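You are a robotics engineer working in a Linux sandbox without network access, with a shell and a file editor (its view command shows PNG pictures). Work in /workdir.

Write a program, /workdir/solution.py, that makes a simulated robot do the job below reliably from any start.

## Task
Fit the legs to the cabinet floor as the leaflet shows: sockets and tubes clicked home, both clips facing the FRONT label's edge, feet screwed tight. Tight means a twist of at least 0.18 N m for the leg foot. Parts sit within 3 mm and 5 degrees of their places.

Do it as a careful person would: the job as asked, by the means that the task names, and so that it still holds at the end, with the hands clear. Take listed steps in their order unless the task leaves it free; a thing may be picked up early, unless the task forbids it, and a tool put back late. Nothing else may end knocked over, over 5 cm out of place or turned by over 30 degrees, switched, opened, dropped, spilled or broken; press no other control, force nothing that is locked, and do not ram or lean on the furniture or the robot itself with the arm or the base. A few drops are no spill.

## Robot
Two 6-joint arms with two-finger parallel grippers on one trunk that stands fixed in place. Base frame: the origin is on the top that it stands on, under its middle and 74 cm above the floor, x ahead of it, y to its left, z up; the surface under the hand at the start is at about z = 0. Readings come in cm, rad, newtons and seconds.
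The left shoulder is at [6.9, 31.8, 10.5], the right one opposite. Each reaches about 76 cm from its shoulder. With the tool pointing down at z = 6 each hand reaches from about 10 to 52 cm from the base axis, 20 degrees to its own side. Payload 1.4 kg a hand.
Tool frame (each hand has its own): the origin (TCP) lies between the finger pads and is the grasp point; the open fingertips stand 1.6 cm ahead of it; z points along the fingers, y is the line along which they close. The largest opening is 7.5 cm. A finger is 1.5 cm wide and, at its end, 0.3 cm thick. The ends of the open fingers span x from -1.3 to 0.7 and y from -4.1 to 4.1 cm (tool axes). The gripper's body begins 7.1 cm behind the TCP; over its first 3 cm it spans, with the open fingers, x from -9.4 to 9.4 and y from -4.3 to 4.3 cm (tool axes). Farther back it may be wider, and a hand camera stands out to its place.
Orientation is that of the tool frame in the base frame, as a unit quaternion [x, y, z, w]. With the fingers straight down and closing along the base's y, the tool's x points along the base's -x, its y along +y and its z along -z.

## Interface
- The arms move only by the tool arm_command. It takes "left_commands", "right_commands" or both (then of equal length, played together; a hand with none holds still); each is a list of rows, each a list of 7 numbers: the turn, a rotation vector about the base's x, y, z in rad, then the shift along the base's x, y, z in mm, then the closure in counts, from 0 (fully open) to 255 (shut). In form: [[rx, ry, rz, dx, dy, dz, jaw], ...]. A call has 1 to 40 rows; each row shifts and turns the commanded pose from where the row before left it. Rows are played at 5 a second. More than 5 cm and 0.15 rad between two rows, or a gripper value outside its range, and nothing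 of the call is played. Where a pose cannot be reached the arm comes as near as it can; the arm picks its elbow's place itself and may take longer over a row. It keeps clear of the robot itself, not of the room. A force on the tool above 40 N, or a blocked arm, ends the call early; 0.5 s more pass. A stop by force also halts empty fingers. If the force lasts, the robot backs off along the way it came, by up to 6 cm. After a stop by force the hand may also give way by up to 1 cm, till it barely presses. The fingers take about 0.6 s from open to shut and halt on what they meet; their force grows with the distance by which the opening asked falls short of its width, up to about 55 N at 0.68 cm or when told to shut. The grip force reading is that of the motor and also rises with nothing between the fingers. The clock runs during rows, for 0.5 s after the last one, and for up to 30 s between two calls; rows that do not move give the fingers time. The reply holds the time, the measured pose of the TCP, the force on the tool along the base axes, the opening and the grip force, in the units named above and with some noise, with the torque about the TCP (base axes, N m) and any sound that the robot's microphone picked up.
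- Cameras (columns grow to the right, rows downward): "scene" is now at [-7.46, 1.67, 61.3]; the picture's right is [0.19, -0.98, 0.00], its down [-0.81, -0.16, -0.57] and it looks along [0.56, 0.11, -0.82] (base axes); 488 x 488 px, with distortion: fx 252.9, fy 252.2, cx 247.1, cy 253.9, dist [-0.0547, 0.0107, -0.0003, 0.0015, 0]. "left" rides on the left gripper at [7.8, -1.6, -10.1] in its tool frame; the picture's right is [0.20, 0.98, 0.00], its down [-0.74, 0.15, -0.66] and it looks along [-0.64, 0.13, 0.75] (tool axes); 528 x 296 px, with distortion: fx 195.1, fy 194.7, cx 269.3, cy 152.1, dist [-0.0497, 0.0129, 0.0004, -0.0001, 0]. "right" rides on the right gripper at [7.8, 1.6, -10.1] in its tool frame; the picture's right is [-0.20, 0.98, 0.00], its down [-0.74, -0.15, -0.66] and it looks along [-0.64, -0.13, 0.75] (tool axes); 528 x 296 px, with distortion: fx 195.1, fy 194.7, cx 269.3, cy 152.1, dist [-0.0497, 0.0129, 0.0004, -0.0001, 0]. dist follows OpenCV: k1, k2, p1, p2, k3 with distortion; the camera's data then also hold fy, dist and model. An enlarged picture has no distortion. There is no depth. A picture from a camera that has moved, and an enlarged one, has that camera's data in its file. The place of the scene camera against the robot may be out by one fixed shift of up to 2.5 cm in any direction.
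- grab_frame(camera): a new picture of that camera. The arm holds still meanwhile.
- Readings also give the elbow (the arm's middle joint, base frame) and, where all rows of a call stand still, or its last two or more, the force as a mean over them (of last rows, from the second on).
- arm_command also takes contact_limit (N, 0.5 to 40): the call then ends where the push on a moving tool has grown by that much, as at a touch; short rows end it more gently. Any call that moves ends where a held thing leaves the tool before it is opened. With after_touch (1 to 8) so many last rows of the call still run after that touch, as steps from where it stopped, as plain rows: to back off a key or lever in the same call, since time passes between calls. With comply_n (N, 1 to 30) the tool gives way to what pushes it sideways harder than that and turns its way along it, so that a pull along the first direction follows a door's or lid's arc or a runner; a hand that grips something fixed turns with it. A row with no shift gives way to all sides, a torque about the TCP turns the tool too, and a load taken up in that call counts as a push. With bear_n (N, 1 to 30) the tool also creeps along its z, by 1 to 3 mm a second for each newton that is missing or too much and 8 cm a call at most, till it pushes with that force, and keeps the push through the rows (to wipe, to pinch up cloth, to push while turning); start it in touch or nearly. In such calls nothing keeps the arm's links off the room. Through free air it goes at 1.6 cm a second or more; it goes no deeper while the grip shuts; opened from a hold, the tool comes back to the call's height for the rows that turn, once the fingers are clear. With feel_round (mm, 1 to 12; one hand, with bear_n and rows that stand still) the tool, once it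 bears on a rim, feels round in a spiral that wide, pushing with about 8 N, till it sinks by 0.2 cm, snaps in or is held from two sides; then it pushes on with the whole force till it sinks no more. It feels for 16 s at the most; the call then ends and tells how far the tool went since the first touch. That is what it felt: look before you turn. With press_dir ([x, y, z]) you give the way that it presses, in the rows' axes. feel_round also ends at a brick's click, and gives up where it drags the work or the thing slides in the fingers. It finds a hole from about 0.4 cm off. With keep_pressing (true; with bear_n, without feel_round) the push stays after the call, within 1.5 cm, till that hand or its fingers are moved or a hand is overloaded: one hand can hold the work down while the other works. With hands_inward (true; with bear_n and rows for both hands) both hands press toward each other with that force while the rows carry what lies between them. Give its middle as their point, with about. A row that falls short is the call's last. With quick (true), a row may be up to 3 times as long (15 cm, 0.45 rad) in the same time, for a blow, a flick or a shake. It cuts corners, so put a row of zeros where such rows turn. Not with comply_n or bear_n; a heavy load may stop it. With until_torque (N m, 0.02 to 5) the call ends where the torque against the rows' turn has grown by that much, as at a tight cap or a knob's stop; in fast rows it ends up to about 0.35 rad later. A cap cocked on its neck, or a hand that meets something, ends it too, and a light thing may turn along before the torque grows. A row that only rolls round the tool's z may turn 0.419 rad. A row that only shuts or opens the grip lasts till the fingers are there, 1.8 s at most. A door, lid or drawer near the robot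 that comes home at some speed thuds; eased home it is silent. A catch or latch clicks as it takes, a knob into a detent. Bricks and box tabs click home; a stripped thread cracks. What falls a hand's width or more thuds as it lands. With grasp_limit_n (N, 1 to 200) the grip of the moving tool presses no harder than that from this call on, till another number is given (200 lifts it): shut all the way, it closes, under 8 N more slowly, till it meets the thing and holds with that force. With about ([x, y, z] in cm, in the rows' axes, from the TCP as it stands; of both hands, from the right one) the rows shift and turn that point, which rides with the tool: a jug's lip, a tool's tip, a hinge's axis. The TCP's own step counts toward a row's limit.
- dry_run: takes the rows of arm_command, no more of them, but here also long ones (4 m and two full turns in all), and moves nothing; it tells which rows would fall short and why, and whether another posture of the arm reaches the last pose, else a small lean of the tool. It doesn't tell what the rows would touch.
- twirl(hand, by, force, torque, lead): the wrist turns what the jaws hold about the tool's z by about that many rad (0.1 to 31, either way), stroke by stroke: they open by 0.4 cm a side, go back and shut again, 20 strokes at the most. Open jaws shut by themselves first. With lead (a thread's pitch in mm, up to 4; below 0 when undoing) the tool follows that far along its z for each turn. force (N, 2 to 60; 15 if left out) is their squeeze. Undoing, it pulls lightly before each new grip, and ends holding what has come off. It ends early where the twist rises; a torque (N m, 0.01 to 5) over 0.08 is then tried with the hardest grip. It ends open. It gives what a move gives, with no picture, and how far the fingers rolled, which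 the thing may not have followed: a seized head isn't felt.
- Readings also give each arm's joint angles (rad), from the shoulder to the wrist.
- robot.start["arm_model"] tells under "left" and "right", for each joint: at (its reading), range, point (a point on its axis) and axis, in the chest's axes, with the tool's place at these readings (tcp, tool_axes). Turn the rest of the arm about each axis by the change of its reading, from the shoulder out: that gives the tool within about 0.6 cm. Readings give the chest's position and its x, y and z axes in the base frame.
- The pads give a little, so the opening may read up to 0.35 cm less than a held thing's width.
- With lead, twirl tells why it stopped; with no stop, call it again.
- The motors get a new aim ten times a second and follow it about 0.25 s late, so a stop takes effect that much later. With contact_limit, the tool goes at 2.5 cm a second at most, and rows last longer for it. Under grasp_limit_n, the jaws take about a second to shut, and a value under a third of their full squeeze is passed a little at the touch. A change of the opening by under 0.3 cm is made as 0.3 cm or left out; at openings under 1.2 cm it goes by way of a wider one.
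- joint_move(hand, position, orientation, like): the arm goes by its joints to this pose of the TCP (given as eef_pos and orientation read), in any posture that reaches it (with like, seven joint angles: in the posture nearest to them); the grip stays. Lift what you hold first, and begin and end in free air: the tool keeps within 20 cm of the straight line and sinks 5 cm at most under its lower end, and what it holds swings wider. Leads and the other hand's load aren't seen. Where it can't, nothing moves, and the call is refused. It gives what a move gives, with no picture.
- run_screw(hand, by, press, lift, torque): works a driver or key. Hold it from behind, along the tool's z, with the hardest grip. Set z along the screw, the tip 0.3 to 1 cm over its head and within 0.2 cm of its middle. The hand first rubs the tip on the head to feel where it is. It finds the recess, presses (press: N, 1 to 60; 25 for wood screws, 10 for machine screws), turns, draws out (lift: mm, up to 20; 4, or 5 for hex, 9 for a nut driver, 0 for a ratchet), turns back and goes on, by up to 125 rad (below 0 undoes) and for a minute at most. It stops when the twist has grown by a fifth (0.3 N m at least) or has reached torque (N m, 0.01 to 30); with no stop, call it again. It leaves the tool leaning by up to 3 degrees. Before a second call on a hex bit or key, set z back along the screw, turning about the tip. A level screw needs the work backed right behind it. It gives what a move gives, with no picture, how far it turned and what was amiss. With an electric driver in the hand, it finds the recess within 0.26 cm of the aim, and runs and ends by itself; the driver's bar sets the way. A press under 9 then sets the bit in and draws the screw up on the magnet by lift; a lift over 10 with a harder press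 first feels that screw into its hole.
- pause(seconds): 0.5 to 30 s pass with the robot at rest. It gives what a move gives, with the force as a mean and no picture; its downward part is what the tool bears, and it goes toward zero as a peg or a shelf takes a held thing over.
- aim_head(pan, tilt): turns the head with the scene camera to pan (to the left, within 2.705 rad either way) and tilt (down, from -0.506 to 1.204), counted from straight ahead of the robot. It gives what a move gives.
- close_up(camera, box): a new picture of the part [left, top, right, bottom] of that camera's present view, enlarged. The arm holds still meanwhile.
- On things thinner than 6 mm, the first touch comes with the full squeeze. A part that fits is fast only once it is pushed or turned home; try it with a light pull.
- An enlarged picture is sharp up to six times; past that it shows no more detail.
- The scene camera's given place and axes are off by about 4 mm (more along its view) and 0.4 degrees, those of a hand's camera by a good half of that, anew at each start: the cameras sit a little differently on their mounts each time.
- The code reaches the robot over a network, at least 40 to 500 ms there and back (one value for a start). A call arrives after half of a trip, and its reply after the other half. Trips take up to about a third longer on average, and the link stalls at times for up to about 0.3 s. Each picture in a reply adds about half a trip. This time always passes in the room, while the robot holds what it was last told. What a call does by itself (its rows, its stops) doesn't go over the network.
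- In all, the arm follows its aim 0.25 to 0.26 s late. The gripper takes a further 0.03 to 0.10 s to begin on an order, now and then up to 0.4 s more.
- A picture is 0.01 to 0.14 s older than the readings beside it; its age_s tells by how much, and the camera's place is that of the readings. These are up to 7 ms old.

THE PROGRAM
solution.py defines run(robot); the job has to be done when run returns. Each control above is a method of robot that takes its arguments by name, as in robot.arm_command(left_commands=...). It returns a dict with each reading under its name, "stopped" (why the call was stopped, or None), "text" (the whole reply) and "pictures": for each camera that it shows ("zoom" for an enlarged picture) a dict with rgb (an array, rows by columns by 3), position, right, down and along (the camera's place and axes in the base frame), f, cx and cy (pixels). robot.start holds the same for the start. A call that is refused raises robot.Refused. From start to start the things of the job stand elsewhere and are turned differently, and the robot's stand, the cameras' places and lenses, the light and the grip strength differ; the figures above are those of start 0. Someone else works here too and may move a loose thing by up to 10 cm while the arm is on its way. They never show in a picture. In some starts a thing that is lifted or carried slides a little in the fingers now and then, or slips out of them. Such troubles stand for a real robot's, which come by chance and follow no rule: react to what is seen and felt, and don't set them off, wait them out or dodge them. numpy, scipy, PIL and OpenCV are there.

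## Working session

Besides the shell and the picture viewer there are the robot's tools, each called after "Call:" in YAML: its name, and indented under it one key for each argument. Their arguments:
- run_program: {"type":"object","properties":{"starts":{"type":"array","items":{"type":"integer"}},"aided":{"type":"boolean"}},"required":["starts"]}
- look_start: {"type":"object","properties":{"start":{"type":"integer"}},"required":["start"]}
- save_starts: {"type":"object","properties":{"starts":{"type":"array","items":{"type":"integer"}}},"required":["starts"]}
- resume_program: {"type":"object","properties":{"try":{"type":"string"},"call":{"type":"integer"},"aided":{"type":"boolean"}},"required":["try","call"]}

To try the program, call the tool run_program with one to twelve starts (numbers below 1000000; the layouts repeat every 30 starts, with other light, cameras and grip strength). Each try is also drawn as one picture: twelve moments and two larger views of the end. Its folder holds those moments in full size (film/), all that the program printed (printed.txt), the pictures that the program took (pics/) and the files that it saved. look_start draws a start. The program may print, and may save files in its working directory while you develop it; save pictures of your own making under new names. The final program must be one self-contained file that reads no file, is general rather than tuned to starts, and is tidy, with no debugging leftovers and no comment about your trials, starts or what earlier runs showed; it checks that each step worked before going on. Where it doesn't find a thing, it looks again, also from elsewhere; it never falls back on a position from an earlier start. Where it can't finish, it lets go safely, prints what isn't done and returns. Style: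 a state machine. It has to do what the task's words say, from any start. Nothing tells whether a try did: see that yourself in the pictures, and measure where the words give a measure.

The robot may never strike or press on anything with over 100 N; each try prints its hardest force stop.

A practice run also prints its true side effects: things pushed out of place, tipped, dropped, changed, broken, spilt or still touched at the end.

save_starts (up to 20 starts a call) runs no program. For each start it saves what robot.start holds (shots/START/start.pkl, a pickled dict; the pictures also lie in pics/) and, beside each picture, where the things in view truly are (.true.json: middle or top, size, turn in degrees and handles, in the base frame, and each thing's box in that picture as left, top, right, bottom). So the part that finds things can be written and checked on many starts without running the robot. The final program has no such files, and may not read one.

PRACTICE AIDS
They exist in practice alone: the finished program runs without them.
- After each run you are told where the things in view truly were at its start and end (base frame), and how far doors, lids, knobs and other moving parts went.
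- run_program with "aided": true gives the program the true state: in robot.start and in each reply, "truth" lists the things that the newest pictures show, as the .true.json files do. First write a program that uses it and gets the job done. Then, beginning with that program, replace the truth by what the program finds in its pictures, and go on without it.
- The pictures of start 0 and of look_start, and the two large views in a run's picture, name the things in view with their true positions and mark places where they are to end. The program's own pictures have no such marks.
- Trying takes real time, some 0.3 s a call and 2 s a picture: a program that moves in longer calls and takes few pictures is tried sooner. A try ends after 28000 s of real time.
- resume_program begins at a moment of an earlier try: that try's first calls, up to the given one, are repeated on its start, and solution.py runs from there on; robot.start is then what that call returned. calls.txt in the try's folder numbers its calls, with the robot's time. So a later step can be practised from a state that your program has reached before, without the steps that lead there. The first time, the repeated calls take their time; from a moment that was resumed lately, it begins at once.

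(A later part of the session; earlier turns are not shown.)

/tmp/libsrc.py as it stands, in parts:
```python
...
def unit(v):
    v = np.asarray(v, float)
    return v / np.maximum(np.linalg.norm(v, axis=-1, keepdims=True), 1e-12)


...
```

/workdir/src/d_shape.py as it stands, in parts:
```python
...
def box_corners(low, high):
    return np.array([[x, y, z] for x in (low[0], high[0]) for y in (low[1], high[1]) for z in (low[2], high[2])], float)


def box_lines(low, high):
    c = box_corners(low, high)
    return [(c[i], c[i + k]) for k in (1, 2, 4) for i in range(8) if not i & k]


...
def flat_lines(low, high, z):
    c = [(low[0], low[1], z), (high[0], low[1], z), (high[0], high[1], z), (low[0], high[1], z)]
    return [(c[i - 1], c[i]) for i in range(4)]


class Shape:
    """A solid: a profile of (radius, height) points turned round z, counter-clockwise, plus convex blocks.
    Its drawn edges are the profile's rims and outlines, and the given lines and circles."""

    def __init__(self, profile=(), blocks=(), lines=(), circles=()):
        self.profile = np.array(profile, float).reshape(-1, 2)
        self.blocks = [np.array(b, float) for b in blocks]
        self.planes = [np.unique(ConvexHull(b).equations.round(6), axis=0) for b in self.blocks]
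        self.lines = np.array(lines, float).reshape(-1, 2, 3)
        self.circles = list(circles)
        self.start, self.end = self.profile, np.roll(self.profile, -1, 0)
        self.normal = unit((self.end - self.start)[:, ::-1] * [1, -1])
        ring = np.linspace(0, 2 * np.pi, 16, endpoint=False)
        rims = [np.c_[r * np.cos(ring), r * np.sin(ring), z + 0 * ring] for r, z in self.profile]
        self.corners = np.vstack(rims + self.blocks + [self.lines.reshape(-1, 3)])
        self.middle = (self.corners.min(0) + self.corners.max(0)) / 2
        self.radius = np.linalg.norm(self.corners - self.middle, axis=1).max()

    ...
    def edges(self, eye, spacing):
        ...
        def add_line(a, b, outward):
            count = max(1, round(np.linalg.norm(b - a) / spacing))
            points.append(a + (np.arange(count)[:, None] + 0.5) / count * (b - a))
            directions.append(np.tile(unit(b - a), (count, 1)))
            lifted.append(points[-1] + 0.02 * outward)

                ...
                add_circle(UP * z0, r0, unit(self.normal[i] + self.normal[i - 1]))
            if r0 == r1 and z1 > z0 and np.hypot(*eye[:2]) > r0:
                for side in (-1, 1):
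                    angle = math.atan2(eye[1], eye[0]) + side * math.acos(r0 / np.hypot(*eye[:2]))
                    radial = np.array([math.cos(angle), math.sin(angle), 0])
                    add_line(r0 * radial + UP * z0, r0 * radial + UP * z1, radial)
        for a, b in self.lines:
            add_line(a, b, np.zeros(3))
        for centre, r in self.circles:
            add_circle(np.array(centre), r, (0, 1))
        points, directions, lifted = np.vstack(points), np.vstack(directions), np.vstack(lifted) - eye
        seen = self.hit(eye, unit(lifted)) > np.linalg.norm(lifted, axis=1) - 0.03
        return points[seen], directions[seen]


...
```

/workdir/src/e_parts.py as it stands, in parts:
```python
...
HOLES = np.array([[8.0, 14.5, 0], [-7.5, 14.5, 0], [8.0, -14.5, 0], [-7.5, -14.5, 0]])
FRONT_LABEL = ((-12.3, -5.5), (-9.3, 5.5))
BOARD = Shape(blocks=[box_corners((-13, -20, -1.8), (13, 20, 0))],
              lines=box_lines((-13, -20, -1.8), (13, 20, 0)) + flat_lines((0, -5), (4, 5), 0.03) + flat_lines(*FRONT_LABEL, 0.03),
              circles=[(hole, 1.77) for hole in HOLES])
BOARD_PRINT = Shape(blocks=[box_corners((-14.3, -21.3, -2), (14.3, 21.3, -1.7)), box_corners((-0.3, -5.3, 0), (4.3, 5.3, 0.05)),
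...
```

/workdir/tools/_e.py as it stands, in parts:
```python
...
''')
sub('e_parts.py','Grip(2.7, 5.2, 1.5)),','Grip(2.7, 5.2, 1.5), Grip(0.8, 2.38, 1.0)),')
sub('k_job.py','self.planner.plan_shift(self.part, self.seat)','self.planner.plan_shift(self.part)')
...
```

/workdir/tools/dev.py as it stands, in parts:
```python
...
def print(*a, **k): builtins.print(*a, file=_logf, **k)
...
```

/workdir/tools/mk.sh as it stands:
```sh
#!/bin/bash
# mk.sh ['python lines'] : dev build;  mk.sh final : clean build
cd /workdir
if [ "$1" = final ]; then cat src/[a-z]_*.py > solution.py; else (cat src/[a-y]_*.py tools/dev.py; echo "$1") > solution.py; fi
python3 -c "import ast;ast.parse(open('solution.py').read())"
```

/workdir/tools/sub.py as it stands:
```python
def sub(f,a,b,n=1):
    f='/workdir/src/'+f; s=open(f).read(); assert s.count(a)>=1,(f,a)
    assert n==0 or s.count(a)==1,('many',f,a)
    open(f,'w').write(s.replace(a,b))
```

View /tmp/v.png

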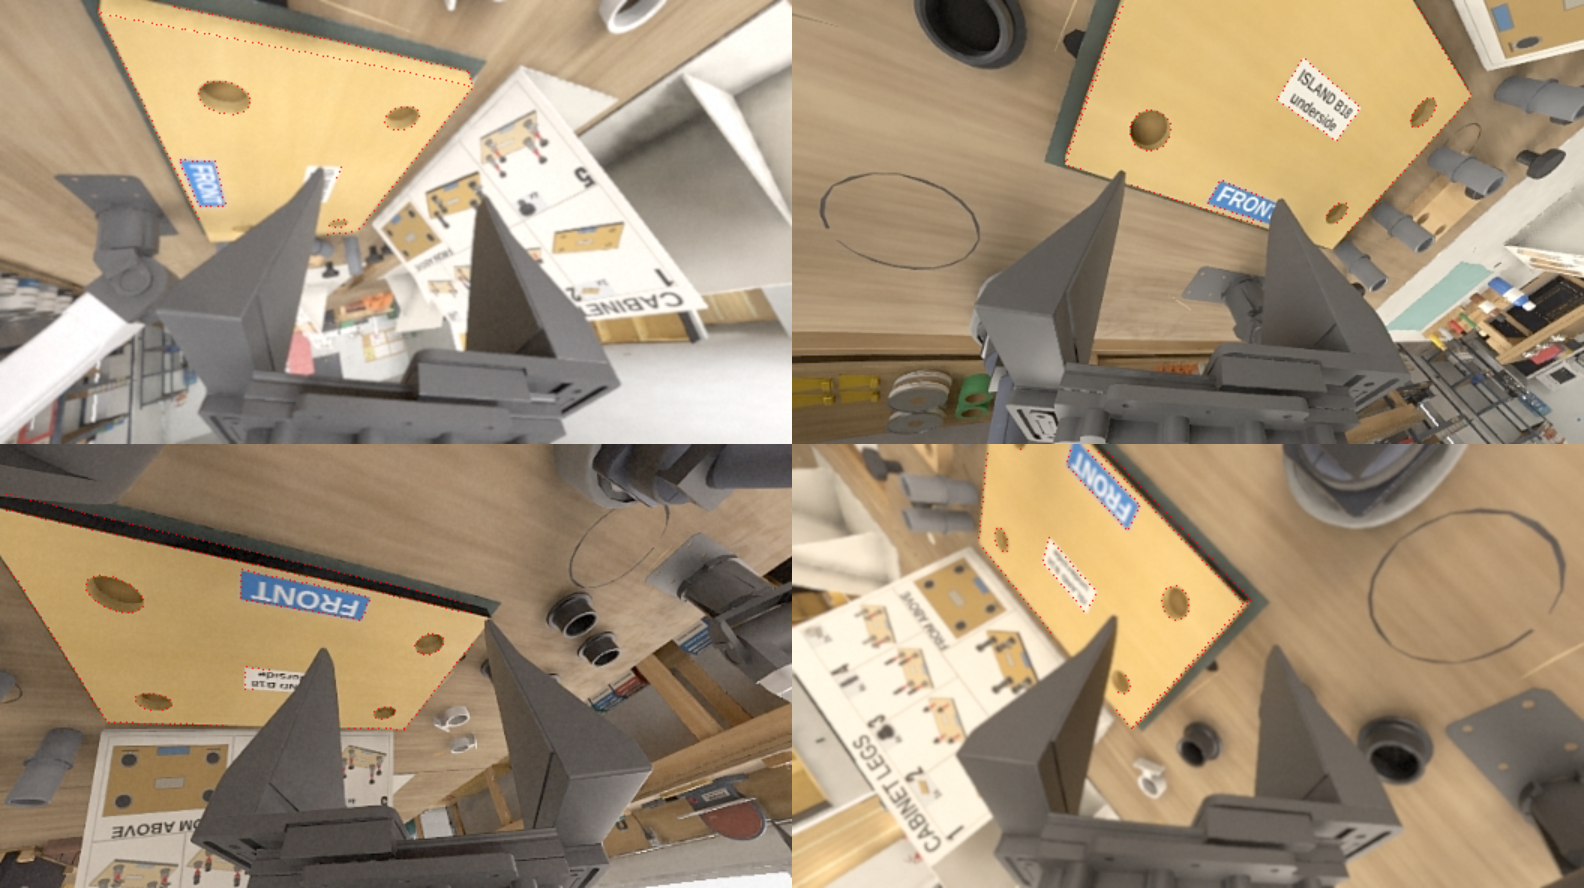

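```bash
cd /workdir; cat > tools/an20.py <<'E'
import sys,glob,re,numpy as np
np.set_printoptions(precision=2,suppress=True,linewidth=170)
for pre in sys.argv[1:]:
    S=[];big=[]
    for run in sorted(glob.glob('/workdir/runs/'+pre+'*')):
        st=''
        for l in open(run+'/log.txt'):
            if l.startswith('['): st=l.split()[0]+l.split()[2]
            m=re.match(r'\s+site m([\d.]+) n(\d+) \[(.*?)\] \((\d)\) (f\d+) ?(?:o([\d.]+)/(\d+))?',l)
            if m:
                v=np.array(m[3].split(),float); S.append([float(m[1]),int(m[2]),*v])
                if np.hypot(v[3],v[4])>1.8: big.append((run[-7:],st,m[5],m[1],m[2],v))
    S=np.array(S); print(pre,len(S),'match pct',np.percentile(S[:,0],[0,5,50,95]),'rms',np.sqrt((S[:,2:]**2).mean(0)),'tilt pct',np.percentile(np.hypot(S[:,5],S[:,6]),[50,90,99]))
    for b in big: print('  ',*b)
E
python3 tools/an20.py 040
```

```text
040 366 match pct [0.   0.7  0.78 0.96] rms [4.35 2.95 1.75 0.43 0.6  0.95] tilt pct [0.5  0.98 2.65]
   start38 [69]ALIGN f023 0.93 363 [-0.9 -5.3 -1.6  0.2  2.4 -0.5]
   start46 [133]ALIGN f030 0.87 582 [-1.4  0.3  0.6 -0.1 -3.4  0. ]
   start46 [133]ALIGN f034 0.81 576 [-2.3  1.6  1.9 -0.4 -3.1  0.4]
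   start46 [151]ALIGN f038 0.86 585 [-1.3  0.9  0.3  0.2 -3.1  0.2]
   start46 [151]ALIGN f042 0.86 566 [-2.   1.1  1.9 -0.4 -3.3  0.5]
   start47 [69]ALIGN f021 0.92 368 [-0.5 -3.2  2.7 -0.3  2.2 -0.3]
   start63 [69]ALIGN f021 0.92 376 [-1.6 -0.7 -0.2 -0.1  2.2 -0.5]
```

```bash
cd /workdir/tools; cat > /tmp/e.py <<'E'
from sub import sub
sub('d_shape.py','''    Its drawn edges are the profile's rims and outlines, and the given lines and circles."""

    def __init__(self, profile=(), blocks=(), lines=(), circles=()):''','''    Its drawn edges are the profile's rims and outlines, the given lines and circles,
    and the creases, which show only where the solid ends at them."""

    def __init__(self, profile=(), blocks=(), lines=(), circles=(), creases=()):''')
sub('d_shape.py','''        self.circles = list(circles)
''','''        self.circles, self.creases = list(circles), list(creases)
''')
sub('d_shape.py','''        for centre, r in self.circles:
            add_circle''','''        for a, b in self.creases:
            sides = (self.corners - a) @ unit(np.cross(b - a, a - eye))
            if min(sides.max(), -sides.min()) < 0.05:
                add_line(a, b, np.zeros(3))
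        for centre, r in self.circles:
            add_circle''')
sub('e_parts.py','''BOARD = Shape(blocks=[box_corners((-13, -20, -1.8), (13, 20, 0))],
              lines=box_lines((-13, -20, -1.8), (13, 20, 0)) + flat_lines((0, -5), (4, 5), 0.03) + flat_lines(*FRONT_LABEL, 0.03),
              circles=[(hole, 1.77) for hole in HOLES])''','''BOARD_BOX = ((-13, -20, -1.8), (13, 20, 0))
BOARD = Shape(blocks=[box_corners(*BOARD_BOX)], circles=[(hole, 1.77) for hole in HOLES],
              lines=[((-13, -20, 0), (-13, 20, 0)), *flat_lines((0, -5), (4, 5), 0.03), *flat_lines(*FRONT_LABEL, 0.03)],
              creases=[(a, b) for a, b in box_lines(*BOARD_BOX) if b[0] > 0])''')
E
python3 /tmp/e.py 2>&1 || PYTHONPATH=. python3 /tmp/e.py; cp /tmp/e.py ./_e.py; python3 _e.py 2>&1 | tail -1; rm _e.py; grep -n "creases" ../src/*.py
```

```text
Traceback (most recent call last):
  File "/tmp/e.py", line 1, in <module>
    from sub import sub
ModuleNotFoundError: No module named 'sub'
AssertionError: ('/workdir/src/d_shape.py', '    Its drawn edges are the profile\'s rims and outlines, and the given lines and circles."""\n\n    def __init__(self, profile=(), blocks=(), lines=(), circles=()):')
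../src/d_shape.py:30:    and the creases, which show only where the solid ends at them."""
../src/d_shape.py:32:    def __init__(self, profile=(), blocks=(), lines=(), circles=(), creases=()):
../src/d_shape.py:37:        self.circles, self.creases = list(circles), list(creases)
../src/d_shape.py:113:        for a, b in self.creases:
../src/e_parts.py:10:              creases=[(a, b) for a, b in box_lines(*BOARD_BOX) if b[0] > 0])
```

```bash
cd /workdir; tools/mk.sh "DROP={'socket':[2],'clip':[1],'foot':[2]}"; tail -3 solution.py
```

```text
    return _travel(job, arm, q, opening)
Job.travel = _tr
DROP={'socket':[2],'clip':[1],'foot':[2]}
```

Call:
run_program:
  starts: [62,68,69,70,72,73,74,76]
  aided: true

```text
start 62: the program ran to its end; ended at 1661 s after 849 calls; force stops 0; side effects: none; picture: runs/041_start62/film.png
truly, at the start (base frame, cm): cabinet floor middle [32.0, -19.0, 1.1], turned -90.0 degrees; toe kick clip middle [46.9, 7.9, 0.9], turned -84.0 degrees; toe kick clip middle [33.7, 11.4, 0.9], turned -148.0 degrees; leg socket middle [13.3, 9.1, 1.9], turned -4.0 degrees; leg tube middle [23.8, -46.2, 4.4], turned -84.0 degrees; leg foot middle [23.1, -70.6, 2.3], turned 13.0 degrees; leg socket middle [15.0, 19.6, 1.9], turned -115.0 degrees; leg tube middle [31.8, -45.9, 4.4], turned -95.0 degrees; leg foot middle [52.1, -70.6, 2.3], turned -129.0 degrees; leg socket middle [24.4, 9.1, 1.9], turned -17.0 degrees; leg tube middle [40.0, -44.0, 2.1], turned 26.0 degrees; leg foot middle [61.4, -51.7, 2.3], turned 11.0 degrees; leg socket middle [29.1, 22.0, 1.9], turned -76.0 degrees; leg tube middle [49.8, -45.6, 4.4], turned -83.0 degrees; leg foot middle [20.7, -59.0, 2.3], turned 74.0 degrees; foot holder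 middle [34.5, -58.5, 1.1], turned -90.0 degrees
truly, at the end (base frame, cm): cabinet floor middle [32.0, -19.0, 1.1], turned -90.0 degrees; toe kick clip middle [36.2, 4.2, 1.8], turned -64.0 degrees; toe kick clip middle [23.7, -4.5, 7.7], turned -89.0 degrees; leg socket middle [24.5, -33.5, 3.0], turned -50.0 degrees; leg tube middle [24.5, -4.5, 6.8], turned 6.0 degrees; leg foot middle [23.1, -70.6, 2.3], turned 13.0 degrees; leg socket middle [40.0, -4.5, 3.0], turned -42.0 degrees; leg tube middle [40.0, -33.5, 6.8], turned -65.0 degrees; leg foot middle [52.1, -70.6, 2.3], turned -129.0 degrees; leg socket middle [24.5, -4.5, 3.0], turned -34.0 degrees; leg tube middle [40.0, -4.5, 6.8], turned -108.0 degrees; leg foot middle [61.4, -51.7, 2.3], turned 11.0 degrees; leg socket middle [40.0, -33.5, 3.0], turned -171.0 degrees; leg tube middle [24.5, -33.5, 6.8], turned -143.0 degrees; leg foot middle [20.7, -59.0, 2.3], turned 74.0 degrees
t=1660 setbacks 25 fast 9

start 68: the program ran to its end; ended at 1442 s after 797 calls; force stops 0; side effects: none; picture: runs/041_start68/film.png
truly, at the start (base frame, cm): cabinet floor middle [32.0, -19.0, 1.1], turned -90.0 degrees; toe kick clip middle [52.8, 9.5, 0.9], turned -60.0 degrees; toe kick clip middle [57.7, 19.0, 0.9], turned -112.0 degrees; leg socket middle [26.4, 8.7, 1.9], turned -125.0 degrees; leg tube middle [19.0, -44.4, 4.4], turned -99.0 degrees; leg foot middle [12.1, -52.1, 2.3], turned -39.0 degrees; leg socket middle [25.8, 21.1, 1.9], turned -126.0 degrees; leg tube middle [27.5, -45.1, 4.4], turned -105.0 degrees; leg foot middle [53.6, -58.1, 2.3], turned 124.0 degrees; leg socket middle [35.6, 10.6, 1.9], turned -104.0 degrees; leg tube middle [38.4, -46.6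, 4.4], turned -90.0 degrees; leg foot middle [39.0, -54.0, 3.3], turned -90.0 degrees; leg socket middle [34.8, 20.8, 1.9], turned -98.0 degrees; leg tube middle [49.8, -47.4, 4.4], turned -120.0 degrees; foot holder middle [34.5, -58.5, 1.1], turned -90.0 degrees
truly, at the end (base frame, cm): cabinet floor middle [31.9, -19.0, 1.1], turned -90.0 degrees; toe kick clip middle [23.7, -33.5, 7.7], turned -90.0 degrees; toe kick clip middle [23.7, -4.5, 7.7], turned -90.0 degrees; leg socket middle [39.9, -33.5, 3.0], turned 178.0 degrees; leg tube middle [24.4, -4.5, 6.8], turned 5.0 degrees; leg foot middle [24.4, -33.5, 10.9], turned 95.0 degrees; leg socket middle [39.9, -4.5, 3.0], turned 98.0 degrees; leg tube middle [39.9, -33.5, 6.8], turned -75.0 degrees; leg foot middle [39.9, -33.5, 10.9], turned 153.0 degrees; leg socket middle [24.4, -4.5, 3.0], turned -133.0 degrees; leg tube middle [24.4, -33.5, 6.8], turned -31.0 degrees; leg foot middle [24.4, -4.5, 10.9], turned 0.0 degrees; leg socket middle [24.4, -33.5, 3.0], turned 137.0 degrees; leg tube middle [39.9, -4.5, 6.8], turned -16.0 degrees; leg foot middle [39.9, -4.5, 10.9], turned -7.0 degrees; foot holder middle [34.6, -58.6, 1.1], turned -91.0 degrees
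t=1435 setbacks 3 fast 14

start 69: the program ran to its end; ended at 1983 s after 1241 calls; force stops 2, the hardest at 44 N; side effects: none; picture: runs/041_start69/film.png
truly, at the start (base frame, cm): cabinet floor middle [32.0, -14.0, 1.1], turned -90.0 degrees; toe kick clip middle [45.4, 14.1, 0.9], turned -55.0 degrees; toe kick clip middle [55.6, 19.0, 0.9], turned -125.0 degrees; leg socket middle [22.3, 13.8, 1.9], turned -121.0 degrees; leg tube middle [26.2, -41.9, 4.4], turned -90.0 degrees; leg socket middle [24.2, 29.7, 1.9], turned -121.0 degrees; leg tube middle [32.3, -41.4, 4.4], turned -94.0 degrees; leg foot middle [26.6, -57.7, 3.3], turned -98.0 degrees; leg socket middle [34.7, 14.8, 1.9], turned -12.0 degrees; leg tube middle [39.0, -40.8, 4.4], turned -90.0 degrees; leg foot middle [45.8, -62.1, 2.3], turned 55.0 degrees; leg socket middle [33.9, 28.3, 1.9], turned 70.0 degrees; leg tube middle [49.4, -40.4, 4.4], turned -81.0 degrees; leg foot middle [45.2, -51.7, 2.3], turned 66.0 degrees; foot holder middle [31.6, -53.9, 1.1], turned -98.0 degrees; leg leaflet middle [58.8, -12.8, 13.3], turned -92.0 degrees
truly, at the end (base frame, cm): cabinet floor middle [31.9, -13.8, 1.1], turned -91.0 degrees; toe kick clip middle [23.6, -28.1, 7.7], turned -100.0 degrees; toe kick clip middle [23.8, 0.7, 7.7], turned -91.0 degrees; leg socket middle [39.8, -28.4, 3.0], turned 163.0 degrees; leg tube middle [39.8, -28.4, 6.8], turned -62.0 degrees; leg foot middle [24.3, -28.2, 10.9], turned -31.0 degrees; leg socket middle [24.3, -28.2, 3.0], turned 60.0 degrees; leg tube middle [24.3, -28.2, 6.8], turned -21.0 degrees; leg foot middle [24.6, 0.8, 10.9], turned 21.0 degrees; leg socket middle [24.6, 0.8, 3.0], turned -89.0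 degrees; leg tube middle [24.6, 0.8, 6.8], turned -17.0 degrees; leg foot middle [40.1, 0.6, 10.9], turned 129.0 degrees; leg socket middle [40.1, 0.6, 3.0], turned 22.0 degrees; leg tube middle [40.1, 0.6, 6.8], turned -68.0 degrees; leg foot middle [39.8, -28.4, 10.9], turned 49.0 degrees
t=1982 setbacks 25 fast 13

start 70: the program ran to its end; ended at 1728 s after 906 calls; force stops 0; side effects: none; picture: runs/041_start70/film.png
truly, at the start (base frame, cm): cabinet floor middle [32.0, -9.0, 1.1], turned -90.0 degrees; toe kick clip middle [54.1, 17.5, 0.9], turned -164.0 degrees; toe kick clip middle [45.5, 20.9, 0.9], turned -107.0 degrees; leg socket middle [20.8, 19.1, 1.9], turned -77.0 degrees; leg tube middle [25.0, -36.2, 4.4], turned -89.0 degrees; leg foot middle [13.5, -20.0, 2.0], turned 30.0 degrees; leg socket middle [24.7, 32.1, 1.9], turned -67.0 degrees; leg tube middle [31.4, -36.7, 4.4], turned -103.0 degrees; leg foot middle [13.9, -42.4, 2.3], turned -116.0 degrees; leg socket middle [32.4, 20.4, 1.9], turned 173.0 degrees; leg tube middle [38.6, -34.2, 2.1], turned 164.0 degrees; leg foot middle [15.6, -54.4, 2.3], turned 24.0 degrees; leg socket middle [37.0, 29.1, 1.9], turned -99.0 degrees; leg tube middle [51.3, -36.9, 2.1], turned -77.0 degrees; leg foot middle [54.4, -49.1, 2.3], turned 11.0 degrees; foot holder middle [34.5, -48.5, 1.1], turned -90.0 degrees
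truly, at the end (base frame, cm): cabinet floor middle [32.0, -9.0, 1.1], turned -90.0 degrees; toe kick clip middle [35.4, 13.1, 2.1], turned -3.0 degrees; toe kick clip middle [23.7, 5.5, 7.7], turned -90.0 degrees; leg socket middle [40.0, -23.5, 3.0], turned 164.0 degrees; leg tube middle [24.5, -23.5, 6.8], turned -90.0 degrees; leg foot middle [13.5, -20.0, 2.0], turned 30.0 degrees; leg socket middle [24.5, -23.5, 3.0], turned -107.0 degrees; leg tube middle [40.0, -23.5, 6.8], turned -71.0 degrees; leg foot middle [13.9, -42.4, 2.3], turned -116.0 degrees; leg socket middle [24.5, 5.5, 3.0], turned 85.0 degrees; leg tube middle [40.0, 5.5, 6.8], turned 145.0 degrees; leg foot middle [15.6, -54.4, 2.3], turned 24.0 degrees; leg socket middle [40.0, 5.5, 3.0], turned -128.0 degrees; leg tube middle [24.5, 5.5, 6.8], turned -29.0 degrees; leg foot middle [54.4, -49.1, 2.3], turned 11.0 degrees
t=1727 setbacks 25 fast 9

start 72: the program ran to its end; ended at 1639 s after 825 calls; force stops 0; side effects: none; picture: runs/041_start72/film.png
truly, at the start (base frame, cm): cabinet floor middle [32.0, 21.0, 1.1], turned -90.0 degrees; toe kick clip middle [56.3, 48.0, 0.9], turned 109.0 degrees; toe kick clip middle [45.9, 62.2, 0.9], turned -130.0 degrees; leg socket middle [25.9, 48.2, 1.9], turned -93.0 degrees; leg tube middle [25.6, -5.8, 2.1], turned 28.0 degrees; leg foot middle [36.8, -32.3, 2.3], turned 102.0 degrees; leg socket middle [16.3, 51.6, 1.9], turned -66.0 degrees; leg tube middle [33.1, -6.7, 4.4], turned -87.0 degrees; leg foot middle [54.1, -16.6, 2.3], turned -56.0 degrees; leg socket middle [33.6, 48.8, 1.9], turned -91.0 degrees; leg tube middle [39.1, -6.1, 4.4], turned -89.0 degrees; leg foot middle [9.9, -1.4, 2.3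], turned -124.0 degrees; leg socket middle [22.6, 60.2, 1.9], turned -97.0 degrees; leg tube middle [51.1, -6.3, 4.4], turned -107.0 degrees; leg foot middle [13.4, -17.2, 2.3], turned 13.0 degrees; foot holder middle [34.5, -18.5, 1.1], turned -90.0 degrees
truly, at the end (base frame, cm): cabinet floor middle [31.9, 21.0, 1.1], turned -90.0 degrees; toe kick clip middle [23.6, 6.5, 7.7], turned -90.0 degrees; toe kick clip middle [23.6, 35.5, 7.7], turned -90.0 degrees; leg socket middle [39.9, 35.5, 3.0], turned -78.0 degrees; leg tube middle [39.9, 6.5, 6.8], turned -170.0 degrees; leg foot middle [24.4, 6.5, 10.9], turned 161.0 degrees; leg socket middle [24.4, 35.5, 3.0], turned -153.0 degrees; leg tube middle [24.4, 35.5, 6.8], turned -69.0 degrees; leg foot middle [39.9, 6.5, 10.9], turned -26.0 degrees; leg socket middle [24.4, 6.5, 3.0], turned 149.0 degrees; leg tube middle [39.9, 35.5, 6.8], turned 2.0 degrees; leg foot middle [24.4, 35.5, 10.9], turned 58.0 degrees; leg socket middle [39.9, 6.5, 3.0], turned 172.0 degrees; leg tube middle [24.4, 6.5, 6.8], turned -18.0 degrees; leg foot middle [39.9, 35.5, 10.9], turned 104.0 degrees; polishing cloth middle [12.6, -70.1, 0.0], its own corners [[-4.0, -55.4, 0.1], [-2.1, -85.6, 0.1], [28.2, -84.3, 0.1], [26.3, -54.1, 0.1]], 100% lying open
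t=1630 setbacks 5 fast 14

start 73: the program ran to its end; ended at 1790 s after 864 calls; force stops 0; side effects: none; picture: runs/041_start73/film.png
truly, at the start (base frame, cm): cabinet floor middle [32.0, 21.0, 1.1], turned -90.0 degrees; toe kick clip middle [42.7, 48.8, 0.9], turned -70.0 degrees; toe kick clip middle [43.4, 58.6, 0.9], turned -162.0 degrees; leg socket middle [18.0, 49.3, 1.9], turned -121.0 degrees; leg tube middle [14.9, -4.3, 4.4], turned -122.0 degrees; leg foot middle [17.0, -26.4, 2.3], turned -104.0 degrees; leg socket middle [12.4, 58.9, 1.9], turned -87.0 degrees; leg tube middle [26.8, -5.7, 4.4], turned -82.0 degrees; leg foot middle [56.8, -21.2, 2.3], turned -152.0 degrees; leg socket middle [29.5, 49.4, 1.9], turned -99.0 degrees; leg tube middle [33.2, -4.7, 4.4], turned -90.0 degrees; leg foot middle [30.5, -27.5, 2.3], turned -19.0 degrees; leg socket middle [28.4, 59.3, 1.9], turned -97.0 degrees; leg tube middle [52.4, -4.1, 2.1], turned -174.0 degrees; leg foot middle [25.4, -13.7, 2.3], turned -48.0 degrees; foot holder middle [34.5, -18.5, 1.1], turned -90.0 degrees
truly, at the end (base frame, cm): cabinet floor middle [31.9, 21.0, 1.1], turned -90.0 degrees; toe kick clip middle [23.6, 35.5, 7.7], turned -90.0 degrees; toe kick clip middle [23.7, 6.5, 7.7], turned 90.0 degrees; leg socket middle [40.0, 6.5, 3.0], turned 149.0 degrees; leg tube middle [39.9, 35.5, 6.8], turned -31.0 degrees; leg foot middle [24.4, 35.5, 10.9], turned -101.0 degrees; leg socket middle [24.5, 6.5, 3.0], turned 107.0 degrees; leg tube middle [40.0, 6.5, 6.8], turned -51.0 degrees; leg foot middle [24.5, 6.5, 10.9], turned -107.0 degrees; leg socket middle [24.4, 35.5, 3.0], turned -83.0 degrees; leg tube middle [24.4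, 35.5, 6.8], turned 0.0 degrees; leg foot middle [40.0, 6.5, 10.9], turned 176.0 degrees; leg socket middle [39.9, 35.5, 3.0], turned -97.0 degrees; leg tube middle [24.5, 6.5, 6.8], turned -163.0 degrees; leg foot middle [39.9, 35.5, 10.9], turned 12.0 degrees; polishing cloth middle [12.6, -70.1, 0.0], its own corners [[-4.0, -55.4, 0.1], [-2.1, -85.6, 0.1], [28.2, -84.3, 0.1], [26.3, -54.1, 0.1]], 100% lying open
t=1781 setbacks 4 fast 14

start 74: the program ran to its end; ended at 1643 s after 867 calls; force stops 0; side effects: none; picture: runs/041_start74/film.png
truly, at the start (base frame, cm): cabinet floor middle [32.0, -9.0, 1.1], turned -90.0 degrees; toe kick clip middle [47.4, 19.8, 0.9], turned -49.0 degrees; toe kick clip middle [46.2, 32.0, 0.9], turned -171.0 degrees; leg socket middle [16.5, 20.1, 1.9], turned -82.0 degrees; leg tube middle [20.6, -35.8, 4.4], turned -64.0 degrees; leg foot middle [16.5, -53.1, 2.3], turned 73.0 degrees; leg socket middle [25.0, 30.7, 1.9], turned -172.0 degrees; leg tube middle [31.4, -37.7, 2.1], turned -16.0 degrees; leg foot middle [54.5, -48.1, 2.3], turned -31.0 degrees; leg socket middle [33.1, 19.4, 1.9], turned -83.0 degrees; leg tube middle [39.7, -36.1, 4.4], turned -83.0 degrees; leg foot middle [44.7, -43.8, 2.3], turned 154.0 degrees; leg socket middle [35.5, 31.6, 1.9], turned 120.0 degrees; leg tube middle [46.6, -34.9, 4.4], turned -101.0 degrees; leg foot middle [48.1, -62.0, 2.3], turned -176.0 degrees; foot holder middle [34.5, -48.5, 1.1], turned -90.0 degrees
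truly, at the end (base frame, cm): cabinet floor middle [32.0, -9.0, 1.1], turned -90.0 degrees; toe kick clip middle [23.7, -23.5, 7.7], turned 90.0 degrees; toe kick clip middle [23.7, 5.5, 7.7], turned -90.0 degrees; leg socket middle [24.5, -23.5, 3.0], turned -98.0 degrees; leg tube middle [24.5, -23.5, 6.8], turned -34.0 degrees; leg foot middle [40.0, -23.5, 10.9], turned 148.0 degrees; leg socket middle [40.0, -23.5, 3.0], turned 33.0 degrees; leg tube middle [40.0, 5.5, 6.8], turned -165.0 degrees; leg foot middle [24.5, 5.5, 10.9], turned 155.0 degrees; leg socket middle [24.5, 5.5, 3.0], turned -68.0 degrees; leg tube middle [24.5, 5.5, 6.8], turned -8.0 degrees; leg foot middle [24.5, -23.5, 10.9], turned -176.0 degrees; leg socket middle [40.0, 5.5, 3.0], turned 74.0 degrees; leg tube middle [40.0, -23.5, 6.8], turned -86.0 degrees; leg foot middle [40.0, 5.5, 10.9], turned -86.0 degrees; foot holder middle [34.5, -48.5, 1.1], turned -90.0 degrees
t=1636 setbacks 4 fast 14

start 76: the program ran to its end; ended at 2773 s after 1471 calls; force stops 0; side effects: none; picture: runs/041_start76/film.png
truly, at the start (base frame, cm): cabinet floor middle [27.0, -19.0, 1.1], turned -90.0 degrees; toe kick clip middle [35.5, 9.9, 0.9], turned -68.0 degrees; toe kick clip middle [49.1, 12.2, 0.9], turned 179.0 degrees; leg socket middle [13.7, 11.6, 1.9], turned -77.0 degrees; leg tube middle [15.8, -45.5, 4.4], turned -110.0 degrees; leg foot middle [51.7, -49.2, 2.3], turned -85.0 degrees; leg socket middle [18.5, 22.4, 1.9], turned -90.0 degrees; leg tube middle [22.9, -46.1, 4.4], turned -94.0 degrees; leg foot middle [17.5, -66.3, 2.3], turned 80.0 degrees; leg socket middle [24.0, 8.2, 1.9], turned -70.0 degrees; leg tube middle [32.9, -46.8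, 2.1], turned 140.0 degrees; leg foot middle [50.5, -58.5, 2.3], turned 15.0 degrees; leg socket middle [29.7, 18.8, 1.9], turned -108.0 degrees; leg tube middle [41.7, -49.2, 4.4], turned -104.0 degrees; foot holder middle [29.5, -58.5, 1.1], turned -90.0 degrees; leg leaflet middle [54.0, -18.3, 13.3], turned -91.0 degrees
truly, at the end (base frame, cm): cabinet floor middle [26.9, -19.0, 1.1], turned -90.0 degrees; toe kick clip middle [18.7, -33.5, 7.7], turned -90.0 degrees; toe kick clip middle [18.7, -4.5, 7.7], turned -91.0 degrees; leg socket middle [35.0, -33.5, 3.0], turned -167.0 degrees; leg tube middle [34.9, -4.5, 6.8], turned -50.0 degrees; leg foot middle [35.0, -33.5, 10.9], turned -71.0 degrees; leg socket middle [19.5, -33.5, 3.0], turned 179.0 degrees; leg tube middle [19.4, -4.5, 6.8], turned 12.0 degrees; leg foot middle [42.4, -15.1, 3.4], turned 61.0 degrees; leg socket middle [19.4, -4.5, 3.0], turned -77.0 degrees; leg tube middle [19.5, -33.5, 6.8], turned -117.0 degrees; leg foot middle [19.4, -4.5, 10.9], turned 103.0 degrees; leg socket middle [34.9, -4.5, 3.0], turned -123.0 degrees; leg tube middle [35.0, -33.5, 6.8], turned -90.0 degrees; leg foot middle [34.9, -4.5, 10.9], turned 141.0 degrees
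t=2773 setbacks 25 fast 13
```

```bash
cd /workdir; for s in 62 70; do echo "=== $s"; grep -n -A400 'DROPPED clip' runs/041_start$s/log.txt | grep -v '^[0-9]*-     *\(board\|settle\|add\)' | cut -c1-210 | grep -v 'truth\|SURVEY\|TAKE_ST' | head -48; done; grep -A2 'DROPPED clip' runs/041_start70/log.txt | cut -c1-400
```

```text
=== 62
208:   DROPPED clip 5 11 [28.52 -0.12 17.86]
209-Setback: injected drop
210-[353] t=572 RECOVER 
215-      [('clip', 34.2, 10.9, 0, 0.76), ('foot', 22.0, -70.7, 0, 0.67), ('foot', 19.9, -58.9, 0, 0.66), ('foot', 60.3, -52.4, 0, 0.65), ('foot', 50.9, -71.0, 0, 0.65), ('clip', 77.3, 7.7, 90, 0.59)] cpu 42.1
216-[382] t=602 PICK left the front left clip at [34.2 10.9  0.9] tilt 0 grasp 20 w4.4 tool 20 stand None
217-     part m0.85 n382 [ 1.1 -5.5  1.5  0.1  1.  -0.4] (1) f054
220-     grip F[-4.5, 4.1, 0.5] M[0.02, -0.06, -0.04] w4.13
221-[391] t=648 CARRY 
222-[392] t=651 ALIGN 
223-     held m0.79 n409 [-1.3  0.3 -0.2  0.4 -0.2  1. ] (1) f055
224-     site m0.81 n1328 [ 8.6  2.2  5.1 -0.   2.1 -0.7] (1) f056 o0.95/259
225-     held m0.82 n409 [ 0.   0.  -0.   0.1  0.   0. ] (1) f057
226-     site m0.81 n1372 [10.6  2.7  5.  -0.   2.1 -0.2] (1) f058 o0.95/259
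227-[400] t=658 INSERT true off [-4.  1. 54.] thought [ 0.9 -2.7 53.6] yaw -91.0
228-     enter True [ 0.5 -0.3 33.4 -0.1 -0.1  0.2] F[-0.5, -2.3, 2.8] M[0.11, -0.05, -0.03] w4.13
229-     bear (2.0,) [-1.6 -0.8  0.6 -0.1  0.  -0.2] F[3.3, -4.6, 7.4] M[0.05, 0.02, 0.09] w4.13
230-[406] t=666 SET_CLIP 
231-     bear (6.0,) [ 0.3  0.2  0.   0.  -0.   0.1] F[-3.1, 4.4, 3.7] M[-0.12, -0.11, 0.12] w4.13
232-     exert (0.0,) [-0.6 -0.7 -0.1 -0.1 -0.  -0. ] F[0.4, 0.7, 0.0] M[0.05, 0.02, 0.03] w4.13
233-     site m0.67 n1452 [ 8.4  1.9  4.6 -0.2  1.8 -0.2] (1) f059 o0.95/265
234-     seated m0.79 n344 [ 0.3 -0.6  0.4  0.  -0.1  0.7] (5) f060
235-[413] t=672 SHIFT 
236-Setback: no hand can take the clip at [77.3  7.7  2.9]
237-[413] t=672 RECOVER 
242-      [('foot', 60.4, -52.4, 0, 0.68), ('foot', 19.9, -58.9, 0, 0.66), ('foot', 22.0, -70.7, 0, 0.66), ('foot', 50.9, -71.0, 0, 0.65), ('clip', 77.5, 7.7, 90, 0.58)] cpu 43.6
243-[438] t=701 SHIFT 
244-Setback: no hand can take the clip at [77.5  7.7  2.9]
245-[438] t=701 RECOVER 
250-      [('foot', 22.0, -70.7, 0, 0.67), ('foot', 60.3, -52.4, 0, 0.65), ('foot', 51.0, -71.0, 0, 0.65), ('foot', 19.9, -58.9, 0, 0.64), ('clip', 75.6, 7.7, 90, 0.57)] cpu 51.1
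251-[457] t=745 SHIFT 
252-Setback: no hand can take the clip at [75.6  7.7  2.9]
253-[457] t=745 RECOVER 
258-      [('foot', 22.0, -70.7, 0, 0.66), ('foot', 19.9, -58.9, 0, 0.66), ('foot', 50.9, -71.0, 0, 0.66), ('foot', 60.3, -52.4, 0, 0.66), ('clip', 75.1, 7.6, 90, 0.58)] cpu 52.2
259-[476] t=790 SHIFT 
260-Setback: no hand can take the clip at [75.1  7.6  2.9]
261-[476] t=790 RECOVER 
266-      [('foot', 60.3, -52.4, 0, 0.67), ('foot', 19.9, -58.9, 0, 0.67), ('foot', 50.9, -71.0, 0, 0.65), ('foot', 22.0, -70.7, 0, 0.65), ('clip', 75.3, 7.6, 90, 0.59)] cpu 47.9
267-[495] t=834 SHIFT 
268-Setback: no hand can take the clip at [75.3  7.6  2.9]
269-[495] t=834 RECOVER 
274-      [('foot', 60.4, -52.4, 0, 0.67), ('foot', 22.0, -70.7, 0, 0.66), ('foot', 19.9, -58.9, 0, 0.66), ('foot', 50.9, -71.0, 0, 0.66), ('clip', 75.1, 7.6, 90, 0.58)] cpu 40.0
275-[514] t=879 SHIFT 
276-Setback: no hand can take the clip at [75.1  7.6  2.9]
277-[514] t=879 RECOVER 
282-      [('foot', 60.4, -52.4, 0, 0.68), ('foot', 22.0, -70.7, 0, 0.68), ('foot', 19.9, -58.9, 0, 0.66), ('foot', 50.9, -71.0, 0, 0.65), ('clip', 77.4, 7.7, 90, 0.57)] cpu 49.4
283-[533] t=923 SHIFT 
284-Setback: no hand can take the clip at [77.4  7.7  2.9]
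285-[533] t=923 RECOVER 
=== 70
218:   DROPPED clip 12 17 [24.09  5.92 18.66]
219-Setback: injected drop
220-[402] t=676 RECOVER 
225-      [('clip', 45.1, 21.6, 0, 0.81), ('foot', 14.3, -42.2, 0, 0.66), ('foot', 13.7, -19.7, 63, 0.66), ('foot', 54.6, -48.0, 0, 0.64), ('foot', 16.3, -54.2, 0, 0.63), ('clip', 77.5, 21.1, 90, 0.6)] cpu 27.9
226-[431] t=704 PICK left the front left clip at [45.1 21.6  0.9] tilt 0 grasp 0 w4.4 tool 0 stand None
227-     part m0.84 n368 [-5.2  5.1 -3.4  0.4  0.4 -0.5] (1) f059
230-     grip F[9.5, -1.0, 0.6] M[0.05, 0.05, -0.06] w4.12
231-[441] t=747 CARRY 
232-[442] t=750 ALIGN 
233-     held m0.69 n457 [ 1.   0.4 -0.9 -0.2 -0.3  0.8] (1) f060
234-     site m0.79 n808 [-2.   2.7 -1.3  0.1  0.2 -0.2] (1) f061 o0.96/249
235-[446] t=754 INSERT true off [-0. -1. 64.] thought [ 1.1 -2.5 52.5] yaw -91.0
236-     enter True [ 0.8 -0.4 34.7 -0.1 -0.1 -0. ] F[2.9, -5.4, 3.2] M[0.07, 0.05, -0.03] w4.12
237-     bear (2.0,) [-1.1 -0.8  1.2  0.3  0.  -0. ] F[2.3, -0.5, 8.7] M[0.01, 0.03, -0.07] w4.12
238-[452] t=762 SET_CLIP 
239-     bear (6.0,) [ 0.2  0.6  0.4  0.1  0.  -0.1] F[2.2, -3.9, 7.0] M[0.04, 0.04, 0.05] w4.12
240-     exert (0.0,) [-0.4 -0.7  0.5 -0.1  0.  -0.1] F[-0.6, -0.2, 1.0] M[-0.05, -0.03, 0.02] w4.12
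241-     site m0.75 n938 [-1.2  3.3 -1.3  0.1  0.1 -0.2] (1) f062 o0.93/257
242-     seated m0.78 n334 [ 0.7 -0.4 -0.6  0.2 -0.  -0.3] (5) f063
243-[459] t=768 SHIFT 
244-Setback: no hand can take the clip at [77.5 21.1  2.9]
245-[459] t=768 RECOVER 
250-      [('foot', 14.3, -42.2, 0, 0.69), ('foot', 13.7, -19.7, 63, 0.65), ('foot', 16.2, -54.2, 0, 0.64), ('foot', 54.6, -48.0, 0, 0.63), ('clip', 74.8, 20.5, 90, 0.55)] cpu 29.0
251-[484] t=794 SHIFT 
252-Setback: no hand can take the clip at [74.8 20.5  2.9]
253-[484] t=794 RECOVER 
258-      [('foot', 13.7, -19.7, 63, 0.66), ('foot', 54.6, -48.0, 0, 0.64), ('foot', 16.2, -54.2, 0, 0.63), ('foot', 14.6, -42.1, 0, 0.62), ('clip', 77.4, 21.1, 90, 0.6)] cpu 28.2
259-[503] t=837 SHIFT 
260-Setback: no hand can take the clip at [77.4 21.1  2.9]
261-[503] t=837 RECOVER 
266-      [('foot', 14.3, -42.2, 0, 0.68), ('foot', 13.7, -19.7, 63, 0.67), ('foot', 54.6, -48.0, 0, 0.63), ('foot', 16.2, -54.2, 0, 0.63), ('clip', 77.5, 21.1, 90, 0.59)] cpu 32.6
267-[522] t=879 SHIFT 
268-Setback: no hand can take the clip at [77.5 21.1  2.9]
269-[522] t=879 RECOVER 
274-      [('foot', 14.3, -42.2, 0, 0.67), ('foot', 54.6, -47.9, 0, 0.64), ('foot', 13.7, -19.7, 63, 0.64), ('foot', 16.2, -54.2, 0, 0.62), ('clip', 77.3, 21.1, 90, 0.59)] cpu 30.3
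275-[541] t=922 SHIFT 
276-Setback: no hand can take the clip at [77.3 21.1  2.9]
277-[541] t=922 RECOVER 
282-      [('foot', 14.3, -42.2, 0, 0.68), ('foot', 13.7, -19.8, 63, 0.67), ('foot', 16.3, -54.2, 0, 0.64), ('foot', 54.6, -48.0, 0, 0.64), ('clip', 74.2, 20.4, 90, 0.55)] cpu 28.1
283-[560] t=965 SHIFT 
284-Setback: no hand can take the clip at [74.2 20.4  2.9]
285-[560] t=965 RECOVER 
290-      [('foot', 14.3, -42.2, 0, 0.67), ('foot', 13.7, -19.7, 63, 0.67), ('foot', 16.2, -54.2, 0, 0.64), ('foot', 54.6, -48.0, 0, 0.63), ('clip', 74.7, 20.5, 90, 0.54)] cpu 25.8
291-[579] t=1007 SHIFT 
292-Setback: no hand can take the clip at [74.7 20.5  2.9]
293-[579] t=1007 RECOVER 
298-      [('foot', 14.3, -42.2, 0, 0.68), ('foot', 13.7, -19.7, 63, 0.65), ('foot', 54.6, -48.0, 0, 0.63), ('foot', 16.2, -54.2, 0, 0.63), ('clip', 74.8, 20.6, 90, 0.56)] cpu 29.7
299-[598] t=1047 SHIFT 
   DROPPED clip 12 17 [24.09  5.92 18.66]
Setback: injected drop
[402] t=676 RECOVER 
```

```bash
cd /workdir; f(){ grep -v '^ *\(board\|settle\|add\|exert\|bear\)' | grep -v 'truth\|SURVEY\|TAKE_ST\|RECOVER\|CARRY' | cut -c1-200; }; echo == 69; grep -n 'Setback\|DROPPED' runs/041_start69/log.txt | cut -c1-150 | head -32; echo == 76;  grep -n 'Setback\|DROPPED' runs/041_start76/log.txt | cut -c1-150 | head -12; grep -A400 'DROPPED foot' runs/041_start76/log.txt | f | head -40; grep -A3 'DROPPED foot' runs/041_start76/log.txt | grep truth | cut -c1-900
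```

```text
== 69
52:   DROPPED socket 11 16 [26.13  2.36  8.09]
53:Setback: injected drop
186:   DROPPED clip 7 10 [24.98  0.28 15.14]
187:Setback: injected drop
293:   DROPPED foot 8 17 [ 38.62 -14.15  19.23]
294:Setback: injected drop
398:Setback: the right hand did not get down to the foot
421:Setback: the right hand did not get down to the foot
432:Setback: the right arm was stopped: stopped in row 2 (right hand): the force on the tool passed its limit at 43 N (the readings are from after the
455:Setback: the right hand did not get down to the foot
466:Setback: the right arm was stopped: stopped in row 2 (right hand): the force on the tool passed its limit at 44 N (the readings are from after the
489:Setback: the right hand did not get down to the foot
540:Setback: no hand can get at the front right clip
548:Setback: no hand can get at the front right clip
556:Setback: no hand can get at the front right clip
564:Setback: no hand can get at the front right clip
572:Setback: no hand can get at the front right clip
580:Setback: no hand can get at the front right clip
588:Setback: no hand can get at the front right clip
596:Setback: no hand can get at the front right clip
604:Setback: no hand can get at the front right clip
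612:Setback: no hand can get at the front right clip
620:Setback: no hand can get at the front right clip
628:Setback: no hand can get at the front right clip
636:Setback: no hand can get at the front right clip
644:Setback: no hand can get at the front right clip
652:Setback: no hand can get at the front right clip
660:Setback: no hand can get at the front right clip
== 76
49:   DROPPED socket 2 10 [24.17  9.28 10.27]
50:Setback: injected drop
61:Setback: the right hand closed to 5.54 cm, not to 4.3 cm
202:Setback: the right hand did not get down to the tube
214:Setback: the right hand did not get down to the tube
253:   DROPPED clip 7 38 [39.54  4.72 12.68]
254:Setback: injected drop
340:   DROPPED foot 16 23 [29.85 -9.56 18.43]
341:Setback: injected drop
388:Setback: the foot is no longer at [ 45.5 -15.7   2. ]
440:Setback: the foot is no longer at [ 43.8 -14.7   2.3]
449:Setback: the foot is no longer at [ 45.5 -15.7   2.3]
   DROPPED foot 16 23 [29.85 -9.56 18.43]
Setback: injected drop
      [('foot', 52.3, -49.2, 0, 0.65), ('foot', 51.1, -58.4, 0, 0.62), ('foot', 45.5, -15.7, 63, 0.49)] cpu 21.1
[708] t=1266 PICK right the front left foot at [ 51.1 -58.4   2.3] tilt 0 grasp 28 w5.2 tool 28 stand None
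     part m0.80 n295 [ 0.9 -7.2  1.1 -0.8  0.2 -0. ] (1) f075
     grip F[-6.5, 5.1, 0.4] M[0.02, -0.09, -0.01] w5.18
[720] t=1310 ALIGN 
     held m0.75 n354 [ 1.6 -0.3  1.3 -0.1 -0.1  0. ] (1) f076
     site m0.78 n1346 [ 2.5  3.1  3.2  0.6 -0.  -0.2] (1) f077 o0.96/188
     held m0.73 n354 [ 0. -0. -0. -0.  0.  0.] (1) f078
     site m0.78 n1317 [ 2.7  2.9  2.1  0.5  0.2 -0.3] (1) f079 o0.96/186
[728] t=1320 INSERT true off [-1.  1. 33.] thought [-1.3  0.8 35.7] yaw 103.0
     enter True [ 0.8 -0.6 15.3  0.1 -0.1 -0.2] F[1.6, 5.6, 2.9] M[-0.05, 0.05, 0.05] w5.18
[737] t=1331 SCREW the front left foot
     site m0.82 n642 [-3.5  0.4  1.   0.6  1.   0.3] (1) f080 o0.96/219
     seated m0.77 n371 [ 0.4  0.1  9.9 -0.1  0.3  0. ] (3) f081
     grip F[-1.2, 0.7, 5.3] M[0.03, 0.04, -0.05] w5.18
     grip F[0.6, 3.8, 1.6] M[-0.01, -0.04, -0.06] w5.25
     grip F[-0.2, 3.7, 0.9] M[-0.15, -0.06, -0.11] w5.25
     grip F[2.5, 5.1, 2.8] M[-0.09, -0.02, -0.02] w5.18
     grip F[0.7, 4.1, 1.6] M[-0.09, -0.03, -0.06] w5.25
      ~ 761 1401.6 arm_command stopped in row 18 (right hand): the torque grew by the amount asked; the commanded pose is now the measured one stopped in row 18 (right hand): the torque grew by the am
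     grip F[0.4, -0.2, -0.3] M[-0.04, 0.04, -0.04] w5.25
     site m0.76 n1032 [0.3 1.6 3.1 0.4 0.5 0.2] (1) f082 o0.93/190
     seated m0.74 n354 [ 0.4  0.1 -1.2 -0.1  0.4 -0. ] (3) f083
[772] t=1412 PICK right the back right foot at [ 45.5 -15.7   2. ] tilt 63 grasp 36 w5.2 tool 27 stand None
     part m0.37 n314 [-2.5  4.6  2.3  0.1  0.2  4.1] (1) f084
Setback: the foot is no longer at [ 45.5 -15.7   2. ]
      [('foot', 52.4, -49.2, 0, 0.65)] cpu 21.8
[801] t=1446 SEARCH 
      [('foot', 52.4, -49.2, 0, 0.65)] cpu 1.0
[805] t=1476 SEARCH 
      [('foot', 52.4, -49.2, 0, 0.65)] cpu 2.0
[808] t=1480 SEARCH 
      [('foot', 52.4, -49.2, 0, 0.65), ('foot', 43.8, -14.7, 0, 0.53)] cpu 3.6
[811] t=1488 PICK right the back right foot at [ 52.4 -49.2   2.3] tilt 0 grasp 20 w5.2 tool 20 stand None
     part m0.81 n307 [ 3.9 -2.6  0.3 -0.5 -0.2 -0. ] (1) f085
     grip F[-9.1, 3.7, 0.3] M[-0.11, -0.04, 0.03] w5.25
[820] t=1510 ALIGN 
     held m0.79 n357 [ 0.1 -0.3 -0.1 -0.3 -0.1  0.1] (1) f086
      truth [('floor', 27.0, -19.0, 1.1, 0), ('clip', 18.7, -33.5, 7.7, 0), ('clip', 18.8, -4.5, 7.7, 0), ('socket', 35.0, -33.5, 3.0, 0), ('tube', 35.0, -4.5, 6.8, 0), ('foot', 51.7, -49.2, 2.3, 0), ('socket', 19.5, -33.5, 3.0, 0), ('tube', 19.5, -4.5, 6.8, 0), ('foot', 17.5, -66.3, 2.3, 0), ('socket', 19.5, -4.5, 3.0, 0), ('tube', 19.5, -33.5, 6.8, 0), ('foot', 50.5, -58.5, 2.3, 0), ('socket', 35.0, -4.5, 3.0, 0), ('tube', 35.0, -33.5, 6.8, 0), ('foot', 35.0, -4.5, 10.9, 0)]
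```

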